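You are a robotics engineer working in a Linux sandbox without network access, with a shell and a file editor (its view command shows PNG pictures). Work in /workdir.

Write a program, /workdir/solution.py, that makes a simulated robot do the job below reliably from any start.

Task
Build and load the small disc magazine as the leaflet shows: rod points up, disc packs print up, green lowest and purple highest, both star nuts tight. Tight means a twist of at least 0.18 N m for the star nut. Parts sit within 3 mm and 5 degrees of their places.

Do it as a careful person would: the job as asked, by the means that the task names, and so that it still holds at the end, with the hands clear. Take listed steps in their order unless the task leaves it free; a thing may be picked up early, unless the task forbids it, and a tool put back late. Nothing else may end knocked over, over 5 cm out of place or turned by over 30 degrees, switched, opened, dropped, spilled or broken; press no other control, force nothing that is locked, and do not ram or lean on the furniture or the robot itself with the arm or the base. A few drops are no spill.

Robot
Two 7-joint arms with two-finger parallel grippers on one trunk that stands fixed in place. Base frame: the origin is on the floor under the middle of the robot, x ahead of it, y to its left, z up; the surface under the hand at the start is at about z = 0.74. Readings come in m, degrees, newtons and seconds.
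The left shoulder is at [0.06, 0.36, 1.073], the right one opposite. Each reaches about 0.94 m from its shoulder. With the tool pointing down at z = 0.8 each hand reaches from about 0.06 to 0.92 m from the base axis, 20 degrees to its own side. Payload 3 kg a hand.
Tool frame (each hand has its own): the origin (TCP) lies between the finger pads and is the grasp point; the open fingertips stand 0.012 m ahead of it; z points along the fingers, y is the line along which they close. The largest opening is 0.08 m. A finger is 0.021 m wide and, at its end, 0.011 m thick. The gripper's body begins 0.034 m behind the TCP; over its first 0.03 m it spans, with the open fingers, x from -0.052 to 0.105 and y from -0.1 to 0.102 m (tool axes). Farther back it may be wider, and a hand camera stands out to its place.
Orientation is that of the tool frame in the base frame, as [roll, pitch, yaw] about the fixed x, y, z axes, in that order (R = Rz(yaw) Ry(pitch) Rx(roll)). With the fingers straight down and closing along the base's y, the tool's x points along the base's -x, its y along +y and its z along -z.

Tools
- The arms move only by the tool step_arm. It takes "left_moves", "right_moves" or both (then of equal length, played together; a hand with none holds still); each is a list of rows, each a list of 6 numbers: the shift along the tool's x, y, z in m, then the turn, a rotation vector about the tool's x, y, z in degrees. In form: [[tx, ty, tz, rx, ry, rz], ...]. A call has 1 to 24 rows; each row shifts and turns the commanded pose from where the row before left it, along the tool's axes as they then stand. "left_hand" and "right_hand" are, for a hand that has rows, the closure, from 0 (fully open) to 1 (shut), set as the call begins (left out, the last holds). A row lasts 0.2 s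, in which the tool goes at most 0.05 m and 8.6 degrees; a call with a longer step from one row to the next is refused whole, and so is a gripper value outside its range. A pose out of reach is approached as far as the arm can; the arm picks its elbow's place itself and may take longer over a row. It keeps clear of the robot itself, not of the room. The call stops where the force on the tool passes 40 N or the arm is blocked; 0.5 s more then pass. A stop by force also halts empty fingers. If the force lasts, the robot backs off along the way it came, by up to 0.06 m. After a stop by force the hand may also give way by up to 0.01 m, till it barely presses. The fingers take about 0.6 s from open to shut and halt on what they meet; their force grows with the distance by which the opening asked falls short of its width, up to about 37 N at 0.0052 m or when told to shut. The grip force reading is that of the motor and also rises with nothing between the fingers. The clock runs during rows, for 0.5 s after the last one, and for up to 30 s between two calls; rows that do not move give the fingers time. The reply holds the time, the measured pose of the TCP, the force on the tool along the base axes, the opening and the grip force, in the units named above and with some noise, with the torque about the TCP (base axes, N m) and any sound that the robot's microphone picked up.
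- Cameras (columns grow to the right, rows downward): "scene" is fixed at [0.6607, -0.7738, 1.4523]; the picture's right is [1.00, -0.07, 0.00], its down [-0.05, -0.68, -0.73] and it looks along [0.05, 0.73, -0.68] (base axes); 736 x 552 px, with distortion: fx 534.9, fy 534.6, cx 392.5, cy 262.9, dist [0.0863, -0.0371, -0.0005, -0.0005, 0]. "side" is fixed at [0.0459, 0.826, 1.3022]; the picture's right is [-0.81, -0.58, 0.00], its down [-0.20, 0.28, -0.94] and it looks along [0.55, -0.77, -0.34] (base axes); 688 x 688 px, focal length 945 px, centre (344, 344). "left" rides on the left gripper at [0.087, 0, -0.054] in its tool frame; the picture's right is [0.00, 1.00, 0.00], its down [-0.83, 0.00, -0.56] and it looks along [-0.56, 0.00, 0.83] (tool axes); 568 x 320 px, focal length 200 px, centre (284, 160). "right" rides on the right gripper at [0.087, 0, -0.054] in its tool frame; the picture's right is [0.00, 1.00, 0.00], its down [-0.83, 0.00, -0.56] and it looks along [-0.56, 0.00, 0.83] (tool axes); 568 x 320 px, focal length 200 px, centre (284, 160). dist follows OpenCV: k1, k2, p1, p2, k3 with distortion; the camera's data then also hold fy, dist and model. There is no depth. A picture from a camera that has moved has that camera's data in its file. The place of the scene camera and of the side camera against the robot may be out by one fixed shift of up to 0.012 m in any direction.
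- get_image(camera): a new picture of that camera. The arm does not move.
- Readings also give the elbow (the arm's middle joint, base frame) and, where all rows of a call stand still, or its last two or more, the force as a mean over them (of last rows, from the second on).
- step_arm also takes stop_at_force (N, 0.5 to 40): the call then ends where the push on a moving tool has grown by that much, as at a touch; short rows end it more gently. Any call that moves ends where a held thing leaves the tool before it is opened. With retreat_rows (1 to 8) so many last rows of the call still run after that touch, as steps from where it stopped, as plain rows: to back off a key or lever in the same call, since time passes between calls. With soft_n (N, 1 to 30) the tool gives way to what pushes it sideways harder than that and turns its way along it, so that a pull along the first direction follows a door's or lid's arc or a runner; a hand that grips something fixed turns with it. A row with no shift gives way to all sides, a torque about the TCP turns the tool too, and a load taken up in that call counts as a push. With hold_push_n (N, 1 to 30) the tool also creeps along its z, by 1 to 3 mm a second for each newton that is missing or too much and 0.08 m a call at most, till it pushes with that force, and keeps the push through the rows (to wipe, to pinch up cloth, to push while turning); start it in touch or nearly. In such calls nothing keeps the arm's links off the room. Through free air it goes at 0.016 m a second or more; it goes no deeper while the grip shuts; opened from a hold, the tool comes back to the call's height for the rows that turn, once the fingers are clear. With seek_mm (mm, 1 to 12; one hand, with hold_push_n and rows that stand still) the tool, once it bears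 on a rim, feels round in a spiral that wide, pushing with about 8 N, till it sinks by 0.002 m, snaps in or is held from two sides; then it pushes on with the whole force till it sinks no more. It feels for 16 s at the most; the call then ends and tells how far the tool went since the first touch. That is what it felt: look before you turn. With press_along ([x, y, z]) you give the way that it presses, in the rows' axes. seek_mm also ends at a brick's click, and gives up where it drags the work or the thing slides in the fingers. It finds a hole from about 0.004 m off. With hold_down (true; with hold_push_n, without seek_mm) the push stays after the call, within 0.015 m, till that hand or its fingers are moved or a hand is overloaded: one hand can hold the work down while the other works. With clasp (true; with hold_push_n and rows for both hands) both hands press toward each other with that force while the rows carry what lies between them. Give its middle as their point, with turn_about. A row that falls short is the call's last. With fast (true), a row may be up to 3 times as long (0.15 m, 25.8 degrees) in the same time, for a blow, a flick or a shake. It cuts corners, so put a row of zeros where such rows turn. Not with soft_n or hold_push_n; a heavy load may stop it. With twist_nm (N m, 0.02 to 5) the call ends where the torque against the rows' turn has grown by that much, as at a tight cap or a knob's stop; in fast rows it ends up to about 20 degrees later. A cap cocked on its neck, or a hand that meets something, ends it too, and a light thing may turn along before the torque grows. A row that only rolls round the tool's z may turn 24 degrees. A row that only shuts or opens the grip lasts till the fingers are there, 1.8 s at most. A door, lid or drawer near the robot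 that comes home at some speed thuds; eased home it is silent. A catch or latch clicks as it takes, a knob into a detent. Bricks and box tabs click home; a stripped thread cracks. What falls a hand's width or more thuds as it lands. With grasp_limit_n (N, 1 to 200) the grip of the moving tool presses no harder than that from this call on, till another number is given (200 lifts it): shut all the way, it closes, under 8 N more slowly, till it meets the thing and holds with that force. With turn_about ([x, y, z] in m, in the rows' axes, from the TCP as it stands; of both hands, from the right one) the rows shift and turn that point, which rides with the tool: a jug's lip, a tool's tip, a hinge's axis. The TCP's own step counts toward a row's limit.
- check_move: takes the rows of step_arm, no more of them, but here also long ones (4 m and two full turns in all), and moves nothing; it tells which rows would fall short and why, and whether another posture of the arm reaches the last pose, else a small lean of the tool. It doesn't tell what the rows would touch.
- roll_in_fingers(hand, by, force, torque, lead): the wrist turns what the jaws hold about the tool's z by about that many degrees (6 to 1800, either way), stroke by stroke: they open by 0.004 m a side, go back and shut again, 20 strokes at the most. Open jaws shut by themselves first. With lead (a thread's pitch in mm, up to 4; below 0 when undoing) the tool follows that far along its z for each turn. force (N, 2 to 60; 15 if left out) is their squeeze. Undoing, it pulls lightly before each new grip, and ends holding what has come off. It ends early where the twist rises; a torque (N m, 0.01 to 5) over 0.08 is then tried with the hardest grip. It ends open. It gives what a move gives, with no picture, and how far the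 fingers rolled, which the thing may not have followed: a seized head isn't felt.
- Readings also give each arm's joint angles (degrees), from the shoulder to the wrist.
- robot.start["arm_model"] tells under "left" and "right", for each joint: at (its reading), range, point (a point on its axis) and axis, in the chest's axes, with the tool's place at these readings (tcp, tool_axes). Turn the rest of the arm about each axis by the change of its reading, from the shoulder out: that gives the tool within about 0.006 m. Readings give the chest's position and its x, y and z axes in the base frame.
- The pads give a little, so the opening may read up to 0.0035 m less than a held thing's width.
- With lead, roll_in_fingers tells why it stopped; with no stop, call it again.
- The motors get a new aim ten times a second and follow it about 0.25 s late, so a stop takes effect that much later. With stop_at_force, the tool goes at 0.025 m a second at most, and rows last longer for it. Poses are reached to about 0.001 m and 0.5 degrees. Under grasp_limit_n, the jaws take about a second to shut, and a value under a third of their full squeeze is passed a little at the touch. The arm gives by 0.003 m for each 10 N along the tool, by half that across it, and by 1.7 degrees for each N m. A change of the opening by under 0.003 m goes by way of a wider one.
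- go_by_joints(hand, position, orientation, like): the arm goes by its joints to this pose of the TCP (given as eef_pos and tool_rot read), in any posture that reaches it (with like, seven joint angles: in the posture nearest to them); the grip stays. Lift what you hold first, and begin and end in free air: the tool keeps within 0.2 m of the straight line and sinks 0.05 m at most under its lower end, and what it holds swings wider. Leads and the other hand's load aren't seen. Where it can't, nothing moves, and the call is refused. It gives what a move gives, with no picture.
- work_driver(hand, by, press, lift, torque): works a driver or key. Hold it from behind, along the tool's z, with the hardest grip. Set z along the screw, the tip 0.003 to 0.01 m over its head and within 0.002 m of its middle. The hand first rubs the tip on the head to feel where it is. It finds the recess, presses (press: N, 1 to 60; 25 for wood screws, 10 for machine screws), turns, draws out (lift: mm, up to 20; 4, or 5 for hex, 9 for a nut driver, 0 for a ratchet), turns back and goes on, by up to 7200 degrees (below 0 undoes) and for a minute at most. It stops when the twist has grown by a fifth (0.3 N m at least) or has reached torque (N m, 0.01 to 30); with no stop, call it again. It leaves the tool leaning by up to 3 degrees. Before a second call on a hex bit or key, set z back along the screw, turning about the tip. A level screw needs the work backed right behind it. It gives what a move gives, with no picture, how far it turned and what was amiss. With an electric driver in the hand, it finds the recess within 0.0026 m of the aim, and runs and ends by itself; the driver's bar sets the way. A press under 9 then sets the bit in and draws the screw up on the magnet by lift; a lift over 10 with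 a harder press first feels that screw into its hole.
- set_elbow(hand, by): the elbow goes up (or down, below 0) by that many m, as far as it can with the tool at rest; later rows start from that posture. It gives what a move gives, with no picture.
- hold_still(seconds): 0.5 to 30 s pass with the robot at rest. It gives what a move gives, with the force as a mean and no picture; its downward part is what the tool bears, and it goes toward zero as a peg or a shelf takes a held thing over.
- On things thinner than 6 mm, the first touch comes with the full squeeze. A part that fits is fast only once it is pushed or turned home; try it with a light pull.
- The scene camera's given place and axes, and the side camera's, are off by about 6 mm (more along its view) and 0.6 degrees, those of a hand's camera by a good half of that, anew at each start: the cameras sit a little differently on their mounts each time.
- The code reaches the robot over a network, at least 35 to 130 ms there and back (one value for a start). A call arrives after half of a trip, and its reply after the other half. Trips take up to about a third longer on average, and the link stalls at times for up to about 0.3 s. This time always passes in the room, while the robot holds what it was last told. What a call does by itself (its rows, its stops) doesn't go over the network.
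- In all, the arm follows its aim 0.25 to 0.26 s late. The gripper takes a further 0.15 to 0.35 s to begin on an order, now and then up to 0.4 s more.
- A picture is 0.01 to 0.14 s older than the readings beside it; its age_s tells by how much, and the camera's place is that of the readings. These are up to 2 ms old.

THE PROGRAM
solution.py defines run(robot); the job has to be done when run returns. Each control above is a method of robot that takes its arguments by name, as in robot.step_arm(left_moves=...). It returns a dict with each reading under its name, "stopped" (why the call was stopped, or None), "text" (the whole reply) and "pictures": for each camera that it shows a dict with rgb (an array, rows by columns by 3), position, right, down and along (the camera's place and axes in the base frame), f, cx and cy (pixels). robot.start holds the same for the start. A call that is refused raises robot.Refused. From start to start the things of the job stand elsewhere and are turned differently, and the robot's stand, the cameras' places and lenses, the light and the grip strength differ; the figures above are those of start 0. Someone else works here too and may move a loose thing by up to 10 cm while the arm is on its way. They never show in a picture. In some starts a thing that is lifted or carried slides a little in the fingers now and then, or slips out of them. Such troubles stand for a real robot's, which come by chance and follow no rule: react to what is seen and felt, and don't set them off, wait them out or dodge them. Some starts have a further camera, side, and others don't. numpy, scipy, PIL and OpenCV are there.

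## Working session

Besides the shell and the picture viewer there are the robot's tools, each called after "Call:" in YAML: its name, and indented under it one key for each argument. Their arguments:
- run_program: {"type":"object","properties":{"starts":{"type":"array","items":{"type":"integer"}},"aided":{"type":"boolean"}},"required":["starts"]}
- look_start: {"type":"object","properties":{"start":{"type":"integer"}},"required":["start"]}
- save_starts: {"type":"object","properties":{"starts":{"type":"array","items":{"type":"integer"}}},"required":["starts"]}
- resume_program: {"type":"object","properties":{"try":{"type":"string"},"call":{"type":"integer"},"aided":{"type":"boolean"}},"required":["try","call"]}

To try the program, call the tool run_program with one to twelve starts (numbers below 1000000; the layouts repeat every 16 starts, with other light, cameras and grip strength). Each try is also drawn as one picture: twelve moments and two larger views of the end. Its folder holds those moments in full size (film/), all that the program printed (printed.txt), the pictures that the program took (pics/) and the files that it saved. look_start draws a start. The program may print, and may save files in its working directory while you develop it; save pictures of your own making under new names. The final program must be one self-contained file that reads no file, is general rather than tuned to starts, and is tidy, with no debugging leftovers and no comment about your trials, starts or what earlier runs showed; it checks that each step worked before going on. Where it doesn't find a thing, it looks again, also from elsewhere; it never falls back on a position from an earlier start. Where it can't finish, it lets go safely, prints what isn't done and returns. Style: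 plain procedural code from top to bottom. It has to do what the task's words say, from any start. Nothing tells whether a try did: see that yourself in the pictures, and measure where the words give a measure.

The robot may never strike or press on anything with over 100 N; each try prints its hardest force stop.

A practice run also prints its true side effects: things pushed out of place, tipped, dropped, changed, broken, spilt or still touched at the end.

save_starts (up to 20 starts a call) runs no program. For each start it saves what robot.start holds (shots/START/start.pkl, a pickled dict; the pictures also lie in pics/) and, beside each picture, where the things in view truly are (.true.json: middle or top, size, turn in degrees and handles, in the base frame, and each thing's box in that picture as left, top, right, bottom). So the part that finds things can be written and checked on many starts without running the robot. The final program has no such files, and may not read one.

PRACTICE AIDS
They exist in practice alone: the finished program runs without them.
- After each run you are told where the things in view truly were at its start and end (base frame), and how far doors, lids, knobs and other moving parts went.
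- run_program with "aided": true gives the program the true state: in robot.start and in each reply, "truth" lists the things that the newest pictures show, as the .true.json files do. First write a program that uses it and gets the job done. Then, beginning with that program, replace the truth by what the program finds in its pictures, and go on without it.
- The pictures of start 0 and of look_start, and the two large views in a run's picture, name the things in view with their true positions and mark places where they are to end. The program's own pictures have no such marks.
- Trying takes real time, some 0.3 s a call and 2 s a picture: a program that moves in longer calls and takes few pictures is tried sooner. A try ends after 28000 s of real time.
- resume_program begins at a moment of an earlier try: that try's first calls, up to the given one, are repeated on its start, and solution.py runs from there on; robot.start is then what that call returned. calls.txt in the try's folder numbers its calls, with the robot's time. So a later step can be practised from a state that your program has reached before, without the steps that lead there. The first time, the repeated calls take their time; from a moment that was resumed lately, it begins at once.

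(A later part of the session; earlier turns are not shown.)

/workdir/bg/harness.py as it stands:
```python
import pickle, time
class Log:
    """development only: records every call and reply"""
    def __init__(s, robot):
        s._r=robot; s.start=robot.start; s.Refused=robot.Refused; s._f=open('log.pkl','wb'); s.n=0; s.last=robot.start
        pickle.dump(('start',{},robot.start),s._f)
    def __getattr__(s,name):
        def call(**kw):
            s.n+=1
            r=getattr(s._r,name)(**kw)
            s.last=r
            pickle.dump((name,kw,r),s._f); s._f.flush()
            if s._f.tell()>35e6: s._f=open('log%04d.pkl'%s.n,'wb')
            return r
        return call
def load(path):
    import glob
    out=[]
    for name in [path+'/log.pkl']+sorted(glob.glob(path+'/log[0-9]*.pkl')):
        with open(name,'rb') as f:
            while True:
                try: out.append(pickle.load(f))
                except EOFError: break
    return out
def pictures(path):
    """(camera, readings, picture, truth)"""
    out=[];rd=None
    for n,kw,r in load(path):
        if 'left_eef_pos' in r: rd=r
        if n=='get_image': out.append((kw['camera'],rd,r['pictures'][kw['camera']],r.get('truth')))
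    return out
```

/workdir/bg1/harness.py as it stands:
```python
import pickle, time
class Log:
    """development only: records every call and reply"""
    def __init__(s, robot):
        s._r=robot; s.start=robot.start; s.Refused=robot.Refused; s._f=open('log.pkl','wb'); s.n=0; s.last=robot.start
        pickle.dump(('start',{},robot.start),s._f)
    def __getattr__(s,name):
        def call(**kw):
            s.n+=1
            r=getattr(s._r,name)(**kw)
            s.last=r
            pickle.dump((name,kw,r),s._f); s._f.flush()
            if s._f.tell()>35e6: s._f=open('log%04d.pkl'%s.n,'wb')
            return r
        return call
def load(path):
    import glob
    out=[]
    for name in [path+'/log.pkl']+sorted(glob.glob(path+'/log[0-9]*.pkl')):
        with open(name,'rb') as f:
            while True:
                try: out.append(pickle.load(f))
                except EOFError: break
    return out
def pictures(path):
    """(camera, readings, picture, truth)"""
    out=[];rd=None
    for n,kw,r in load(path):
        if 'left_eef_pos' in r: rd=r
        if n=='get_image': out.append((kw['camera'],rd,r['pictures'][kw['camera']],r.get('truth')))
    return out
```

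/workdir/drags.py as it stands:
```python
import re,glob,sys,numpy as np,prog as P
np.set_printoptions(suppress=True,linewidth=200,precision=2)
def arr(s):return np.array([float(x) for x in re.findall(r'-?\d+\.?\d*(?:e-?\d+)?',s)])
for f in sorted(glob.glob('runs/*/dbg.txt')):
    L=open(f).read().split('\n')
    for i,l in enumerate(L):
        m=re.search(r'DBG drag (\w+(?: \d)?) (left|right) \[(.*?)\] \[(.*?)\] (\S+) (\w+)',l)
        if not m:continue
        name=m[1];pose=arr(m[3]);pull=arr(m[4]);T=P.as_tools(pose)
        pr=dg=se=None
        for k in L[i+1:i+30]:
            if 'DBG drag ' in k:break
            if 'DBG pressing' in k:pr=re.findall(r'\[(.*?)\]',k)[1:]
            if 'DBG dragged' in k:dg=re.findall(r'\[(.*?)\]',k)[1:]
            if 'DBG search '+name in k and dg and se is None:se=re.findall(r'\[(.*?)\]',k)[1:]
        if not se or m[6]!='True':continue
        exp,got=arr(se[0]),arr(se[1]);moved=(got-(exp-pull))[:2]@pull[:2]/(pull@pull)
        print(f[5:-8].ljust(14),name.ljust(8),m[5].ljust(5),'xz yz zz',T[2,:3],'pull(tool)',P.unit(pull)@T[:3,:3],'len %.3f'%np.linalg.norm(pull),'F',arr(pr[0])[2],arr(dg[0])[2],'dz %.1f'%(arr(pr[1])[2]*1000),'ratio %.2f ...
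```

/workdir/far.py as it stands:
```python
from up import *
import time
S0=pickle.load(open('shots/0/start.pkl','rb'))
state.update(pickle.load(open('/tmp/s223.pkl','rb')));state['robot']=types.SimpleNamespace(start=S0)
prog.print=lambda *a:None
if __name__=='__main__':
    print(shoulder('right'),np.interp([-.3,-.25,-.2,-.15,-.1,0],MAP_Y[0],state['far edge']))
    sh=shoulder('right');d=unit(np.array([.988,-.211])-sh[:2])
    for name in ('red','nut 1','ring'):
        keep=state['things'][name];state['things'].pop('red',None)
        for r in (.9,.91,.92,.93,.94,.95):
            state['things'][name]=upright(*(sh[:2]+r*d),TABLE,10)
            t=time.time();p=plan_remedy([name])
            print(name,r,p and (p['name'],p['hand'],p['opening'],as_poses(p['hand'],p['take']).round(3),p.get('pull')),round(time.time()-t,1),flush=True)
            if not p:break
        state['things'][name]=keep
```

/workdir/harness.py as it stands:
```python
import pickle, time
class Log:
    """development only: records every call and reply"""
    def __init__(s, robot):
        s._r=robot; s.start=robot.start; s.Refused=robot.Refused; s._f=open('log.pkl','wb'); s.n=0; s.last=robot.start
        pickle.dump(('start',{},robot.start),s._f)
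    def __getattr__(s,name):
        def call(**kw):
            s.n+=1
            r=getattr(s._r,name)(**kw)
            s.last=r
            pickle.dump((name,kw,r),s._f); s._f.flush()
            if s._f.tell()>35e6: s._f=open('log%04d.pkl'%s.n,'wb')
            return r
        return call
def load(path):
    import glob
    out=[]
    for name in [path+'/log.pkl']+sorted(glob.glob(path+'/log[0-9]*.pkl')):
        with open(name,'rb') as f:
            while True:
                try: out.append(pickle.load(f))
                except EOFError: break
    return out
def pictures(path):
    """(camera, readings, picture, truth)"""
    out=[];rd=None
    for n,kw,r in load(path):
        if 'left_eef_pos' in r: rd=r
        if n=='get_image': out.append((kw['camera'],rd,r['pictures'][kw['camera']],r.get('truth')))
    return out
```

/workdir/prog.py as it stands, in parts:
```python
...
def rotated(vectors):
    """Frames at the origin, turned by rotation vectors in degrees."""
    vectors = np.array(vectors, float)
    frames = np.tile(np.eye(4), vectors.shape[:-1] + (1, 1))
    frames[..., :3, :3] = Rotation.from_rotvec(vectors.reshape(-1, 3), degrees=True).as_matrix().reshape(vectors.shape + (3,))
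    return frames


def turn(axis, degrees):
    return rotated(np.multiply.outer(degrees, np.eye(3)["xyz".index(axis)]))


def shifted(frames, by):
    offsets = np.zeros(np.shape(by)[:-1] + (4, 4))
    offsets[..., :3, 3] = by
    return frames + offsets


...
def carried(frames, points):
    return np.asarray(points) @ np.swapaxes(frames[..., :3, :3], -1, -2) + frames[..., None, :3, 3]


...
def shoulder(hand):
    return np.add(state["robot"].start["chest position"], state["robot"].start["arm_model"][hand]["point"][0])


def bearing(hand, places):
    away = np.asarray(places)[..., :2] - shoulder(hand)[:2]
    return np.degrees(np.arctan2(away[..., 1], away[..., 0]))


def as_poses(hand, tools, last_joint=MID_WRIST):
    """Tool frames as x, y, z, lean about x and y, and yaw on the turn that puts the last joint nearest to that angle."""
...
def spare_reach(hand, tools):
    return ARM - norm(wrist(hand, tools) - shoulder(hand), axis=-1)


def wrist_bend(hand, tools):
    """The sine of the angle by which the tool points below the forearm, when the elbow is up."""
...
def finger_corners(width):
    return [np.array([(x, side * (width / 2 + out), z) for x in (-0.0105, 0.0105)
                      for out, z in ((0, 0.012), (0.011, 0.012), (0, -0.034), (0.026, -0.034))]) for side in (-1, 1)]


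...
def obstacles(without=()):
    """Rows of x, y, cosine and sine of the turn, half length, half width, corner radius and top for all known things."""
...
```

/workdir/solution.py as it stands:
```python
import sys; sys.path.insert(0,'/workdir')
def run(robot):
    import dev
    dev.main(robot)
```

Call:
run_program:
  starts: [8,3,9,25,7,11,15,2,27]
  aided: true

```text
start 8: the program ran to its end; ended at 420 s after 171 calls; force stops 0; side effects: none; picture: runs/042_start8/film.png
truly, at the start (base frame, m): lift cylinder middle [0.641, 0.148, 0.764], turned -149.0 degrees; lift plate middle [0.594, 0.229, 0.747], turned 129.0 degrees; guide rod middle [0.809, 0.264, 0.801], turned -59.0 degrees; guide rod middle [0.832, 0.225, 0.801], turned -59.0 degrees; guide rod middle [0.856, 0.185, 0.801], turned -59.0 degrees; guide rod middle [0.879, 0.146, 0.801], turned -59.0 degrees; fine disc pack middle [0.655, -0.04, 0.747], turned 138.0 degrees; medium disc pack middle [0.697, -0.312, 0.747], turned -30.0 degrees; coarse disc pack middle [0.887, -0.413, 0.747], turned 2.0 degrees; ring plate middle [0.83, -0.155, 0.745], turned 30.0 degrees; star nut middle [0.685, -0.136, 0.749], turned 36.0 degrees; star nut middle [0.852, 0.063, 0.749], turned -138.0 degrees
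truly, at the end (base frame, m): lift cylinder middle [0.641, 0.148, 0.764], turned -149.0 degrees; lift plate middle [0.594, 0.229, 0.747], turned 129.0 degrees; guide rod middle [0.809, 0.264, 0.801], turned -59.0 degrees; guide rod middle [0.832, 0.225, 0.801], turned -59.0 degrees; guide rod middle [0.856, 0.185, 0.801], turned -59.0 degrees; guide rod middle [0.879, 0.146, 0.801], turned -59.0 degrees; fine disc pack middle [0.655, -0.04, 0.747], turned 138.0 degrees; medium disc pack middle [0.697, -0.312, 0.747], turned -30.0 degrees; coarse disc pack middle [0.616, -0.375, 0.747], turned -126.0 degrees; ring plate middle [0.83, -0.155, 0.745], turned 30.0 degrees; star nut middle [0.685, -0.136, 0.749], turned 36.0 degrees; star nut middle [0.852, 0.063, 0.749], turned -138.0 degrees
push purple 0.831 [ 0.889 -0.414  0.74 ]
push purple 0.832 [ 0.89  -0.414  0.739]
push purple 0.912 [ 0.97  -0.422  0.739]
push purple 0.92 [ 0.977 -0.423  0.739]
back purple 0.92 [ 0.977 -0.423  0.739] upright True
remedy purple ['pull']
back purple 0.878 [ 0.936 -0.414  0.739] upright True
remedy purple []
back purple 0.556 [ 0.616 -0.375  0.739] upright True

start 3: the program ran to its end; ended at 497 s after 200 calls; force stops 0; side effects: none; picture: runs/042_start3/film.png
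truly, at the start (base frame, m): lift cylinder middle [0.666, 0.201, 0.764], turned -70.0 degrees; lift plate middle [0.615, -0.084, 0.747], turned 40.0 degrees; guide rod middle [0.78, 0.278, 0.801], turned -64.0 degrees; guide rod middle [0.8, 0.236, 0.801], turned -64.0 degrees; guide rod middle [0.82, 0.195, 0.801], turned -64.0 degrees; guide rod middle [0.84, 0.153, 0.801], turned -64.0 degrees; fine disc pack middle [0.628, -0.198, 0.747], turned -172.0 degrees; medium disc pack middle [0.735, -0.328, 0.747], turned -122.0 degrees; coarse disc pack middle [0.849, -0.463, 0.747], turned 134.0 degrees; ring plate middle [0.864, -0.126, 0.745], turned -2.0 degrees; star nut middle [0.772, -0.235, 0.749], turned 44.0 degrees; star nut middle [0.59, -0.396, 0.749], turned -123.0 degrees; rod block middle [0.81, 0.215, 0.754], turned -64.0 degrees
truly, at the end (base frame, m): lift cylinder middle [0.666, 0.201, 0.764], turned -70.0 degrees; lift plate middle [0.615, -0.084, 0.747], turned 40.0 degrees; guide rod middle [0.78, 0.278, 0.801], turned -64.0 degrees; guide rod middle [0.8, 0.236, 0.801], turned -64.0 degrees; guide rod middle [0.82, 0.195, 0.801], turned -64.0 degrees; guide rod middle [0.84, 0.153, 0.801], turned -64.0 degrees; fine disc pack middle [0.628, -0.198, 0.747], turned -172.0 degrees; medium disc pack middle [0.735, -0.328, 0.747], turned -122.0 degrees; coarse disc pack middle [0.615, 0.12, 0.747], turned -128.0 degrees; ring plate middle [0.864, -0.126, 0.745], turned -2.0 degrees; star nut middle [0.772, -0.235, 0.749], turned 44.0 degrees; star nut middle [0.59, -0.396, 0.749], turned -123.0 degrees; rod block middle [0.81, 0.215, 0.754], turned -64.0 degrees
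push purple 0.796 [ 0.849 -0.464  0.74 ]
push purple 0.89 [ 0.942 -0.475  0.739]
push purple 0.897 [ 0.949 -0.477  0.739]
push purple 0.914 [ 0.966 -0.48   0.739]
back purple 0.914 [ 0.966 -0.48   0.739] upright True
remedy purple ['pull']
back purple 0.914 [ 0.966 -0.479  0.739] upright True
remedy purple ['pull']
back purple 0.839 [ 0.892 -0.467  0.739] upright True
remedy purple []
back purple 0.605 [0.615 0.12  0.739] upright True

start 9: the program ran to its end; ended at 450 s after 165 calls; force stops 0; side effects: none; picture: runs/042_start9/film.png
truly, at the start (base frame, m): lift cylinder middle [0.693, 0.234, 0.764], turned 72.0 degrees; lift plate middle [0.594, -0.036, 0.747], turned 134.0 degrees; guide rod middle [0.763, 0.144, 0.801], turned -108.0 degrees; guide rod middle [0.749, 0.1, 0.801], turned -108.0 degrees; guide rod middle [0.735, 0.056, 0.801], turned -108.0 degrees; guide rod middle [0.721, 0.013, 0.801], turned -108.0 degrees; fine disc pack middle [0.675, -0.268, 0.747], turned -133.0 degrees; medium disc pack middle [0.801, -0.396, 0.747], turned -76.0 degrees; coarse disc pack middle [0.74, -0.529, 0.747], turned 22.0 degrees; ring plate middle [0.858, -0.166, 0.745], turned 118.0 degrees; star nut middle [0.892, -0.414, 0.749], turned 178.0 degrees; star nut middle [0.589, -0.543, 0.749], turned -34.0 degrees; rod block middle [0.742, 0.078, 0.754], turned -108.0 degrees
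truly, at the end (base frame, m): lift cylinder middle [0.693, 0.234, 0.764], turned 72.0 degrees; lift plate middle [0.594, -0.036, 0.747], turned 134.0 degrees; guide rod middle [0.763, 0.144, 0.801], turned -108.0 degrees; guide rod middle [0.749, 0.1, 0.801], turned -108.0 degrees; guide rod middle [0.735, 0.056, 0.801], turned -108.0 degrees; guide rod middle [0.721, 0.013, 0.801], turned -108.0 degrees; fine disc pack middle [0.675, -0.268, 0.747], turned -133.0 degrees; medium disc pack middle [0.801, -0.396, 0.747], turned -76.0 degrees; coarse disc pack middle [0.74, -0.529, 0.747], turned 22.0 degrees; ring plate middle [0.858, -0.166, 0.745], turned 118.0 degrees; star nut middle [0.892, -0.414, 0.749], turned 178.0 degrees; star nut middle [0.744, -0.596, 0.753], turned -46.0 degrees; worn disc middle [0.72, -0.95, 0.754], turned -50.0 degrees; vane block middle [0.635, 0.84, 0.75], turned -90.0 degrees
push nut 1 0.559 [ 0.588 -0.543  0.74 ]
push nut 1 0.582 [ 0.61  -0.551  0.74 ]
push nut 1 0.585 [ 0.613 -0.553  0.74 ]
push nut 1 0.668 [ 0.691 -0.58   0.74 ]
push nut 1 0.716 [ 0.737 -0.595  0.747]
back nut 1 0.716 [ 0.737 -0.595  0.747] upright False

start 25: the program ran to its end; ended at 303 s after 123 calls; force stops 0; side effects: none; picture: runs/042_start25/film.png
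truly, at the start (base frame, m): lift cylinder middle [0.693, 0.234, 0.764], turned 72.0 degrees; lift plate middle [0.594, -0.036, 0.747], turned 134.0 degrees; guide rod middle [0.763, 0.144, 0.801], turned -108.0 degrees; guide rod middle [0.749, 0.1, 0.801], turned -108.0 degrees; guide rod middle [0.735, 0.056, 0.801], turned -108.0 degrees; guide rod middle [0.721, 0.013, 0.801], turned -108.0 degrees; fine disc pack middle [0.675, -0.268, 0.747], turned -133.0 degrees; medium disc pack middle [0.801, -0.396, 0.747], turned -76.0 degrees; coarse disc pack middle [0.74, -0.529, 0.747], turned 22.0 degrees; ring plate middle [0.858, -0.166, 0.745], turned 118.0 degrees; star nut middle [0.892, -0.414, 0.749], turned 178.0 degrees; star nut middle [0.589, -0.543, 0.749], turned -34.0 degrees; rod block middle [0.742, 0.078, 0.754], turned -108.0 degrees
truly, at the end (base frame, m): lift cylinder middle [0.693, 0.234, 0.764], turned 72.0 degrees; lift plate middle [0.594, -0.036, 0.747], turned 134.0 degrees; guide rod middle [0.763, 0.144, 0.801], turned -108.0 degrees; guide rod middle [0.749, 0.1, 0.801], turned -108.0 degrees; guide rod middle [0.735, 0.056, 0.801], turned -108.0 degrees; guide rod middle [0.721, 0.013, 0.801], turned -108.0 degrees; fine disc pack middle [0.675, -0.268, 0.747], turned -133.0 degrees; medium disc pack middle [0.801, -0.396, 0.747], turned -76.0 degrees; coarse disc pack middle [0.74, -0.529, 0.747], turned 22.0 degrees; ring plate middle [0.858, -0.166, 0.745], turned 118.0 degrees; star nut middle [0.616, -0.359, 0.749], turned 69.0 degrees; star nut middle [0.589, -0.543, 0.749], turned -34.0 degrees; vane block middle [0.635, 0.84, 0.75], turned -90.0 degrees
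push nut 2 0.834 [ 0.892 -0.415  0.74 ]
push nut 2 0.903 [ 0.961 -0.42   0.74 ]
back nut 2 0.903 [ 0.961 -0.42   0.74 ] upright True
remedy nut 2 ['pull']
back nut 2 0.872 [ 0.928 -0.441  0.74 ] upright True
remedy nut 2 []
back nut 2 0.556 [ 0.616 -0.358  0.74 ] upright True

start 7: the program ran to its end; ended at 456 s after 180 calls; force stops 0; side effects: none; picture: runs/042_start7/film.png
truly, at the start (base frame, m): lift cylinder middle [0.798, -0.074, 0.764], turned -152.0 degrees; lift plate middle [0.718, 0.069, 0.747], turned -56.0 degrees; guide rod middle [0.84, 0.168, 0.801], turned -97.0 degrees; guide rod middle [0.834, 0.123, 0.801], turned -97.0 degrees; guide rod middle [0.828, 0.077, 0.801], turned -97.0 degrees; guide rod middle [0.822, 0.031, 0.801], turned -97.0 degrees; fine disc pack middle [0.634, -0.084, 0.747], turned 1.0 degrees; medium disc pack middle [0.839, -0.342, 0.747], turned -14.0 degrees; coarse disc pack middle [0.612, -0.314, 0.747], turned 24.0 degrees; ring plate middle [0.671, -0.539, 0.745], turned 139.0 degrees; star nut middle [0.693, -0.346, 0.749], turned 53.0 degrees; star nut middle [0.791, -0.415, 0.749], turned 50.0 degrees; rod block middle [0.831, 0.1, 0.754], turned -97.0 degrees
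truly, at the end (base frame, m): lift cylinder middle [0.798, -0.074, 0.764], turned -152.0 degrees; lift plate middle [0.718, 0.069, 0.747], turned -56.0 degrees; guide rod middle [0.84, 0.168, 0.801], turned -97.0 degrees; guide rod middle [0.834, 0.123, 0.801], turned -97.0 degrees; guide rod middle [0.828, 0.077, 0.801], turned -97.0 degrees; guide rod middle [0.822, 0.031, 0.801], turned -97.0 degrees; fine disc pack middle [0.634, -0.084, 0.747], turned 1.0 degrees; medium disc pack middle [0.614, 0.223, 0.747], turned 72.0 degrees; coarse disc pack middle [0.612, -0.314, 0.747], turned 24.0 degrees; ring plate middle [0.671, -0.539, 0.745], turned 139.0 degrees; star nut middle [0.693, -0.346, 0.749], turned 53.0 degrees; star nut middle [0.791, -0.416, 0.749], turned 52.0 degrees; rod block middle [0.831, 0.1, 0.754], turned -97.0 degrees; vane block middle [0.635, 0.84, 0.75], turned -90.0 degrees
push red 0.783 [ 0.843 -0.341  0.74 ]
push red 0.869 [ 0.929 -0.339  0.739]
push red 0.92 [ 0.98  -0.339  0.739]
back red 0.92 [ 0.98  -0.339  0.739] upright True
remedy red ['pull']
back red 0.919 [ 0.979 -0.338  0.739] upright True
remedy red ['pull']
back red 0.859 [ 0.918 -0.334  0.739] upright True
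remedy red []
back red 0.571 [0.615 0.224 0.739] upright True

start 11: the program ran to its end; ended at 424 s after 176 calls; force stops 0; side effects: none; picture: runs/042_start11/film.png
truly, at the start (base frame, m): lift cylinder middle [0.638, 0.148, 0.764], turned 107.0 degrees; lift plate middle [0.599, 0.285, 0.747], turned -155.0 degrees; guide rod middle [0.827, 0.272, 0.801], turned -120.0 degrees; guide rod middle [0.804, 0.232, 0.801], turned -120.0 degrees; guide rod middle [0.781, 0.192, 0.801], turned -120.0 degrees; guide rod middle [0.758, 0.152, 0.801], turned -120.0 degrees; fine disc pack middle [0.862, -0.334, 0.747], turned -34.0 degrees; medium disc pack middle [0.753, -0.118, 0.747], turned 8.0 degrees; coarse disc pack middle [0.598, -0.009, 0.747], turned -39.0 degrees; ring plate middle [0.886, -0.111, 0.745], turned 61.0 degrees; star nut middle [0.807, 0.06, 0.749], turned -164.0 degrees; star nut middle [0.88, 0.062, 0.749], turned -149.0 degrees; rod block middle [0.793, 0.212, 0.754], turned -120.0 degrees
truly, at the end (base frame, m): lift cylinder middle [0.638, 0.148, 0.764], turned 107.0 degrees; lift plate middle [0.599, 0.285, 0.747], turned -155.0 degrees; guide rod middle [0.827, 0.272, 0.801], turned -120.0 degrees; guide rod middle [0.804, 0.232, 0.801], turned -120.0 degrees; guide rod middle [0.781, 0.192, 0.801], turned -120.0 degrees; guide rod middle [0.758, 0.152, 0.801], turned -120.0 degrees; fine disc pack middle [0.796, -0.299, 0.747], turned 9.0 degrees; medium disc pack middle [0.753, -0.118, 0.747], turned 8.0 degrees; coarse disc pack middle [0.598, -0.009, 0.747], turned -39.0 degrees; ring plate middle [0.886, -0.111, 0.745], turned 61.0 degrees; star nut middle [0.807, 0.06, 0.749], turned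 -164.0 degrees; star nut middle [0.88, 0.062, 0.749], turned -149.0 degrees
push green 0.802 [ 0.862 -0.333  0.74 ]
push green 0.825 [ 0.885 -0.334  0.739]
push green 0.903 [ 0.962 -0.332  0.739]
push green 0.909 [ 0.969 -0.332  0.739]
back green 0.909 [ 0.969 -0.332  0.739] upright True
remedy green ['pull']
back green 0.856 [ 0.916 -0.331  0.739] upright True
remedy green []
back green 0.738 [ 0.796 -0.299  0.739] upright True

start 15: the program ran to its end; ended at 357 s after 144 calls; force stops 0; side effects: none; picture: runs/042_start15/film.png
truly, at the start (base frame, m): lift cylinder middle [0.942, 0.304, 0.764], turned 125.0 degrees; lift plate middle [0.589, 0.289, 0.747], turned -140.0 degrees; guide rod middle [0.805, 0.376, 0.801], turned -92.0 degrees; guide rod middle [0.803, 0.33, 0.801], turned -92.0 degrees; guide rod middle [0.801, 0.284, 0.801], turned -92.0 degrees; guide rod middle [0.8, 0.238, 0.801], turned -92.0 degrees; fine disc pack middle [0.586, -0.24, 0.747], turned 61.0 degrees; medium disc pack middle [0.932, -0.226, 0.747], turned 172.0 degrees; coarse disc pack middle [0.745, -0.353, 0.747], turned 94.0 degrees; ring plate middle [0.772, -0.159, 0.745], turned -67.0 degrees; star nut middle [0.809, 0.025, 0.749], turned -65.0 degrees; star nut middle [0.606, -0.006, 0.749], turned 163.0 degrees; rod block middle [0.802, 0.307, 0.754], turned -92.0 degrees
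truly, at the end (base frame, m): lift cylinder middle [0.942, 0.304, 0.764], turned 125.0 degrees; lift plate middle [0.589, 0.289, 0.747], turned -140.0 degrees; guide rod middle [0.805, 0.376, 0.801], turned -92.0 degrees; guide rod middle [0.803, 0.33, 0.801], turned -92.0 degrees; guide rod middle [0.801, 0.284, 0.801], turned -92.0 degrees; guide rod middle [0.8, 0.238, 0.801], turned -92.0 degrees; fine disc pack middle [0.586, -0.24, 0.747], turned 61.0 degrees; medium disc pack middle [0.84, -0.273, 0.747], turned 173.0 degrees; coarse disc pack middle [0.745, -0.353, 0.747], turned 94.0 degrees; ring plate middle [0.772, -0.159, 0.745], turned -67.0 degrees; star nut middle [0.809, 0.025, 0.749], turned -65.0 degrees; star nut middle [0.606, -0.006, 0.749], turned 163.0 degrees; rod block middle [0.802, 0.307, 0.754], turned -92.0 degrees
push red 0.883 [ 0.933 -0.225  0.74 ]
push red 0.912 [ 0.961 -0.222  0.739]
push red 0.919 [ 0.969 -0.222  0.739]
back red 0.919 [ 0.969 -0.222  0.739] upright True
remedy red ['pull']
back red 0.907 [ 0.958 -0.233  0.739] upright True
remedy red ['pull']
back red 0.786 [ 0.841 -0.272  0.739] upright True

start 2: the program ran to its end; ended at 489 s after 209 calls; force stops 0; side effects: none; picture: runs/042_start2/film.png
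truly, at the start (base frame, m): lift cylinder middle [0.564, 0.291, 0.764], turned 27.0 degrees; lift plate middle [0.689, 0.35, 0.747], turned 100.0 degrees; guide rod middle [0.797, 0.382, 0.801], turned -84.0 degrees; guide rod middle [0.802, 0.336, 0.801], turned -84.0 degrees; guide rod middle [0.806, 0.29, 0.801], turned -84.0 degrees; guide rod middle [0.811, 0.244, 0.801], turned -84.0 degrees; fine disc pack middle [0.667, -0.045, 0.747], turned -142.0 degrees; medium disc pack middle [0.644, 0.115, 0.747], turned -62.0 degrees; coarse disc pack middle [0.861, -0.24, 0.747], turned -141.0 degrees; ring plate middle [0.657, -0.346, 0.745], turned -109.0 degrees; star nut middle [0.716, 0.248, 0.749], turned 51.0 degrees; star nut middle [0.603, 0.044, 0.749], turned 131.0 degrees; rod block middle [0.804, 0.313, 0.754], turned -84.0 degrees
truly, at the end (base frame, m): lift cylinder middle [0.564, 0.291, 0.764], turned 27.0 degrees; lift plate middle [0.689, 0.35, 0.747], turned 100.0 degrees; guide rod middle [0.797, 0.382, 0.801], turned -84.0 degrees; guide rod middle [0.802, 0.336, 0.801], turned -84.0 degrees; guide rod middle [0.806, 0.29, 0.801], turned -84.0 degrees; guide rod middle [0.811, 0.244, 0.801], turned -84.0 degrees; fine disc pack middle [0.667, -0.045, 0.747], turned -142.0 degrees; medium disc pack middle [0.644, 0.115, 0.747], turned -62.0 degrees; coarse disc pack middle [0.616, -0.15, 0.747], turned 112.0 degrees; ring plate middle [0.657, -0.346, 0.745], turned -109.0 degrees; star nut middle [0.716, 0.248, 0.749], turned 51.0 degrees; star nut middle [0.603, 0.044, 0.749], turned 131.0 degrees; rod block middle [0.804, 0.313, 0.754], turned -84.0 degrees
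push purple 0.81 [ 0.861 -0.241  0.74 ]
push purple 0.718 [ 0.773 -0.271  0.739]
push purple 0.775 [ 0.829 -0.261  0.739]
push purple 0.834 [ 0.887 -0.252  0.739]
push purple 0.875 [ 0.928 -0.246  0.739]
back purple 0.875 [ 0.928 -0.246  0.739] upright True
remedy purple []
back purple 0.594 [ 0.616 -0.149  0.739] upright True

start 27: the program ran to its end; ended at 356 s after 152 calls; force stops 0; side effects: none; picture: runs/042_start27/film.png
truly, at the start (base frame, m): lift cylinder middle [0.638, 0.148, 0.764], turned 107.0 degrees; lift plate middle [0.599, 0.285, 0.747], turned -155.0 degrees; guide rod middle [0.827, 0.272, 0.801], turned -120.0 degrees; guide rod middle [0.804, 0.232, 0.801], turned -120.0 degrees; guide rod middle [0.781, 0.192, 0.801], turned -120.0 degrees; guide rod middle [0.758, 0.152, 0.801], turned -120.0 degrees; fine disc pack middle [0.862, -0.334, 0.747], turned -34.0 degrees; medium disc pack middle [0.753, -0.118, 0.747], turned 8.0 degrees; coarse disc pack middle [0.598, -0.009, 0.747], turned -39.0 degrees; ring plate middle [0.886, -0.111, 0.745], turned 61.0 degrees; star nut middle [0.807, 0.06, 0.749], turned -164.0 degrees; star nut middle [0.88, 0.062, 0.749], turned -149.0 degrees
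truly, at the end (base frame, m): lift cylinder middle [0.638, 0.148, 0.764], turned 107.0 degrees; lift plate middle [0.599, 0.285, 0.747], turned -155.0 degrees; guide rod middle [0.827, 0.272, 0.801], turned -120.0 degrees; guide rod middle [0.804, 0.232, 0.801], turned -120.0 degrees; guide rod middle [0.781, 0.192, 0.801], turned -120.0 degrees; guide rod middle [0.758, 0.152, 0.801], turned -120.0 degrees; fine disc pack middle [0.862, -0.334, 0.747], turned -34.0 degrees; medium disc pack middle [0.753, -0.118, 0.747], turned 8.0 degrees; coarse disc pack middle [0.598, -0.009, 0.747], turned -39.0 degrees; ring plate middle [0.675, -0.209, 0.745], turned 60.0 degrees; star nut middle [0.807, 0.06, 0.749], turned -164.0 degrees; star nut middle [0.88, 0.062, 0.749], turned -149.0 degrees
push ring 0.862 [ 0.885 -0.111  0.74 ]
push ring 0.92 [ 0.94  -0.091  0.74 ]
push ring 0.927 [ 0.946 -0.087  0.74 ]
push ring 0.929 [ 0.948 -0.086  0.74 ]
back ring 0.929 [ 0.948 -0.086  0.74 ] upright True
remedy ring ['pull']
back ring 0.817 [ 0.851 -0.154  0.74 ] upright True
remedy ring []
back ring 0.634 [ 0.676 -0.209  0.74 ] upright True
```

```bash
cd /workdir && cp safe_v5.py solution.py; python drags.py | grep ^042 | cut -c1-170
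```

```text
042_start11    green    0.08  xz yz zz [ 0.72 -0.13 -0.68] pull(tool) [ 0.39 -0.74  0.55] len 0.100 F 2.4 2.9 dz 0.0 ratio 0.22
042_start11    green    0.08  xz yz zz [ 0.61 -0.12 -0.78] pull(tool) [ 0.45 -0.76  0.47] len 0.085 F 3.6 5.8 dz 1.0 ratio 0.91
042_start11    green    0.08  xz yz zz [ 0.61 -0.12 -0.78] pull(tool) [ 0.48 -0.73  0.49] len 0.007 F 2.1 3.8 dz 1.2 ratio 0.83
042_start11    green    0.08  xz yz zz [ 0.61 -0.12 -0.78] pull(tool) [-0.48  0.73 -0.49] len 0.130 F 2.3 0.6 dz 1.0 ratio 0.41
042_start15    red      0.08  xz yz zz [ 0.77  0.14 -0.63] pull(tool) [ 0.62 -0.39  0.68] len 0.037 F 2.5 3.0 dz -0.2 ratio 0.80
042_start15    red      0.08  xz yz zz [ 0.77  0.14 -0.63] pull(tool) [ 0.63 -0.36  0.69] len 0.008 F 3.4 2.2 dz 0.3 ratio 0.98
042_start15    red      0.08  xz yz zz [ 0.74  0.13 -0.66] pull(tool) [-0.44  0.83 -0.33] len 0.130 F 2.1 0.2 dz 0.4 ratio 0.12
042_start15    red      0.08  xz yz zz [ 0.76 -0.21 -0.62] pull(tool) [-0.65 -0.09 -0.76] len 0.130 F 4.8 4.7 dz -0.1 ratio 0.94
042_start2     purple   0.08  xz yz zz [ 0.6  -0.12 -0.79] pull(tool) [ 0.6  -0.59  0.55] len 0.100 F 1.9 2.4 dz -3.5 ratio -0.83
042_start2     purple   0.08  xz yz zz [-0.26  0.12 -0.96] pull(tool) [-0.94 -0.24  0.23] len 0.100 F 2.5 -0.6 dz 0.7 ratio 0.57
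042_start2     purple   0.08  xz yz zz [-0.49 -0.11 -0.87] pull(tool) [-0.62 -0.65  0.44] len 0.100 F 2.3 3.2 dz 0.8 ratio 0.58
042_start2     purple   0.08  xz yz zz [ 0.74  0.13 -0.66] pull(tool) [ 0.62 -0.51  0.6 ] len 0.086 F 2.2 3.9 dz 0.1 ratio 0.48
042_start25    nut 2    0.08  xz yz zz [ 0.72 -0.13 -0.68] pull(tool) [ 0.44 -0.67  0.59] len 0.071 F 3.1 2.9 dz -0.6 ratio 0.98
042_start25    nut 2    0.08  xz yz zz [ 0.72 -0.13 -0.68] pull(tool) [-0.03  0.98 -0.22] len 0.130 F 0.6 0.7 dz -0.8 ratio 0.30
042_start27    ring     0.08  xz yz zz [ 0.77  0.14 -0.63] pull(tool) [ 0.6  -0.51  0.62] len 0.069 F 3.4 3.8 dz -0.0 ratio 0.84
042_start27    ring     0.08  xz yz zz [ 0.77  0.14 -0.63] pull(tool) [ 0.6  -0.5   0.62] len 0.010 F 2.1 1.4 dz -0.0 ratio 0.74
042_start27    ring     0.08  xz yz zz [ 0.66  0.19 -0.72] pull(tool) [ 0.73 -0.38  0.57] len 0.003 F 1.8 5.5 dz -0.0 ratio 0.55
042_start27    ring     0.08  xz yz zz [ 0.77  0.14 -0.63] pull(tool) [-0.51  0.73 -0.46] len 0.130 F 1.1 0.3 dz -0.1 ratio 0.91
042_start3     purple   0.08  xz yz zz [ 0.74 -0.18 -0.65] pull(tool) [0.68 0.21 0.71] len 0.100 F 4.0 4.9 dz -0.1 ratio 0.94
042_start3     purple   0.08  xz yz zz [ 0.61 -0.12 -0.78] pull(tool) [ 0.55 -0.65  0.53] len 0.025 F 2.6 3.4 dz 1.2 ratio 0.29
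042_start3     purple   0.08  xz yz zz [ 0.72  0.12 -0.68] pull(tool) [ 0.66 -0.45  0.61] len 0.018 F 2.9 3.8 dz 0.2 ratio 0.95
042_start3     purple   0.08  xz yz zz [ 0.61 -0.12 -0.78] pull(tool) [-0.65  0.49 -0.58] len 0.130 F 3.8 -0.7 dz 0.9 ratio -0.00
042_start3     purple   0.08  xz yz zz [ 0.72  0.12 -0.68] pull(tool) [-0.67  0.41 -0.63] len 0.131 F 1.8 0.2 dz 0.6 ratio 0.58
042_start7     red      0.08  xz yz zz [-0.42 -0.11 -0.9 ] pull(tool) [-0.45 -0.84  0.31] len 0.096 F 2.0 4.2 dz 0.2 ratio 0.93
042_start7     red      0.08  xz yz zz [ 0.74  0.13 -0.66] pull(tool) [ 0.65 -0.41  0.64] len 0.053 F 1.8 0.9 dz 0.3 ratio 0.95
042_start7     red      0.08  xz yz zz [ 0.61 -0.12 -0.78] pull(tool) [-0.56  0.64 -0.53] len 0.130 F 2.7 -0.4 dz 0.7 ratio 0.01
042_start7     red      0.08  xz yz zz [ 0.74  0.13 -0.66] pull(tool) [-0.66  0.34 -0.67] len 0.130 F 3.9 0.2 dz 0.2 ratio 0.47
042_start8     purple   0.08  xz yz zz [ 0.72 -0.13 -0.68] pull(tool) [ 0.44 -0.68  0.59] len 0.089 F 2.6 1.7 dz -0.1 ratio 0.02
042_start8     purple   0.08  xz yz zz [ 0.76  0.21 -0.62] pull(tool) [ 0.65 -0.36  0.67] len 0.088 F 4.1 1.5 dz 0.3 ratio 0.92
042_start8     purple   0.08  xz yz zz [ 0.76  0.21 -0.62] pull(tool) [ 0.65 -0.31  0.69] len 0.008 F 2.7 3.4 dz 0.6 ratio 0.94
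042_start8     purple   0.08  xz yz zz [ 0.76  0.21 -0.62] pull(tool) [-0.66  0.25 -0.71] len 0.130 F 1.7 3.1 dz 0.0 ratio 0.33
042_start9     nut 1    0.08  xz yz zz [ 0.26 -0.12 -0.96] pull(tool) [-0.76 -0.64 -0.13] len 0.100 F 2.0 0.1 dz 0.3 ratio 0.22
042_start9     nut 1    0.08  xz yz zz [ 0.26 -0.12 -0.96] pull(tool) [-0.76 -0.64 -0.13] len 0.100 F 3.2 3.0 dz 0.5 ratio 0.02
042_start9     nut 1    0.08  xz yz zz [ 0.26 -0.12 -0.96] pull(tool) [-0.76 -0.64 -0.13] len 0.100 F 2.9 0.3 dz -0.5 ratio 0.83
042_start9     nut 1    0.08  xz yz zz [-0.26  0.12 -0.96] pull(tool) [-0.76 -0.64  0.13] len 0.100 F 1.9 0.4 dz 0.4 ratio 0.57
```

```bash
cd /workdir && cat > far4.py <<'EOF'
from far import *
sh=shoulder('right');del state['things']['red'];P=obstacles()
def places(aim,opening,finger,roll):
    leans=[(x,y,0) for x in range(-48,49,6) for y in range(-48,49,6) if np.hypot(x,y)<52]
    tools=(rotated(leans)[:,None]@turn("z",np.arange(0,360,10))@DOWN).reshape(-1,4,4)
    tools=tools[(np.abs(tools[:,2,:2])>(0.2,roll)).all(1)]
    corners=carried(tools,finger_corners(opening)[finger] if opening else np.vstack(finger_corners(0)))
    low=np.exp((corners[...,2:].min(1,keepdims=True)-corners[...,2:])/0.002)
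    tools=shifted(tools,aim-np.c_[np.sum(low*corners,1)[:,:2]/low.sum(1),corners[...,2].min(1)])
    return tools[carried(tools,np.vstack(finger_corners(opening)))[...,2].min(1)>TABLE+0.0025]
for roll in (0,.11,.15,.17,.2):
    out=[]
    for b in (-5,0,4,9,14,18):
        aim=np.r_[sh[:2]+.91*np.array([np.cos(np.radians(b)),np.sin(np.radians(b))]),TABLE+.015]
        T=np.concatenate([places(aim,.08,f,roll) for f in (0,1)]);po=as_poses('right',T)
        ok=(norm(po[:,3:5],axis=1)<52)&(wrist_bend('right',T)>.05)&(np.abs(-(po[:,5]-bearing('right',po))-MID_WRIST)<145)
        out.append(round(.91+spare_reach('right',T)[ok].max()/.94,3))
    print(roll,np.array(out))
EOF
python far4.py
```

```text
0 [0.914 0.914 0.914 0.914 0.914 0.914]
0.11 [0.913 0.913 0.913 0.914 0.914 0.913]
0.15 [0.908 0.908 0.908 0.908 0.908 0.908]
0.17 [0.908 0.908 0.908 0.908 0.908 0.908]
0.2 [0.908 0.908 0.908 0.908 0.908 0.907]
```

```bash
cd /workdir && ls runs/037_start220 runs/038_start220; cat runs/037_start220/printed.txt; head -c 600 runs/037_start220/calls.txt; echo; grep -n -i "stop[^_]" runs/037_start220/calls.txt | head; cat stops.py; cat runs/038_start220/printed.txt | head -30
```

```text
runs/037_start220:
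calls.txt
film
film.png
pics
printed.txt
solution.py

runs/038_start220:
calls.txt
film
film.png
printed.txt
solution.py
The magazine is built and loaded.
1 3.1 s step_arm
2 5.7 s step_arm
3 5.8 s get_image
4 8.5 s step_arm
5 8.7 s get_image
6 11.5 s step_arm
7 13.9 s step_arm
8 14.1 s get_image
9 16.7 s step_arm
10 17.0 s get_image
11 22.6 s step_arm
12 26.6 s step_arm
13 26.8 s get_image
14 29.8 s step_arm
15 30.0 s get_image
16 32.0 s step_arm
17 32.2 s get_image
18 35.2 s step_arm
19 35.4 s get_image
20 39.0 s step_arm
21 39.2 s get_image
22 42.9 s step_arm
23 43.0 s get_image
24 55.4 s step_arm
25 59.2 s step_arm
26 59.4 s get_image
27 62.4 s step_arm
28 62.6 s get_image
29 64.6 s step_arm
30 64.7 s get_image
31 67.8 s step_arm
32 67.9 s ge
import glob,re,collections,numpy as np,sys
from harness import load
C=collections.Counter()
for d in sorted(glob.glob('runs/02[6-9]*_start*')+glob.glob('runs/03*_start*')):
    try:L=load(d)
    except Exception:continue
    for i,(n,kw,r) in enumerate(L):
        s=r.get('stopped')
        if s:
            k=(n,'stop_at_force' in kw,re.sub(r'[-\d.]+','#',s)[:110]);C[k]+=1
            if '40' in s and 'N' in s:print(d,i,n,{a:b for a,b in kw.items() if 'moves' not in a},s[:150])
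for k,v in C.most_common():print(v,k)
time: 688.4
left_eef_pos: [0.6021, 0.5207, 1.0667]
left_tool_rot: [-179.9, 0.5, -179.6]
left_contact_force: [-0.5, -0.6, -0.5]
left_mean force: [0.02, 0.2, -0.02]
left_torque: [0.0, -0.01, 0.01]
left_width: 0.0587
left_grasp_force: 0.1
left_joint angles: [-8.3, 3.1, -8.5, 115.5, 0.8, 61.0, -16.7]
left_elbow: [0.1537, 0.3841, 1.3836]
right_eef_pos: [0.7272, -0.0785, 0.8779]
right_tool_rot: [179.5, 0.6, -94.8]
right_contact_force: [-1.0, 0.3, 0.8]
right_mean force: [0.05, 0.06, 0.09]
right_torque: [0.01, -0.03, 0.02]
right_width: 0.0002
right_grasp_force: 26.7
right_joint angles: [-2.4, 49.5, 33.9, 81.3, -29.0, 58.2, -47.7]
right_elbow: [0.3462, -0.3261, 1.2268]
chest position: [0.0, 0.0001, 1.073]
chest axes: [[1.0, 0.0, 0.0], [0.0, 1.0, 0.0], [0.0, 0.0, 1.0]]
fingers rolled: 0.0
strokes: 0
stopped: the jaws are shut, and hold nothing
```

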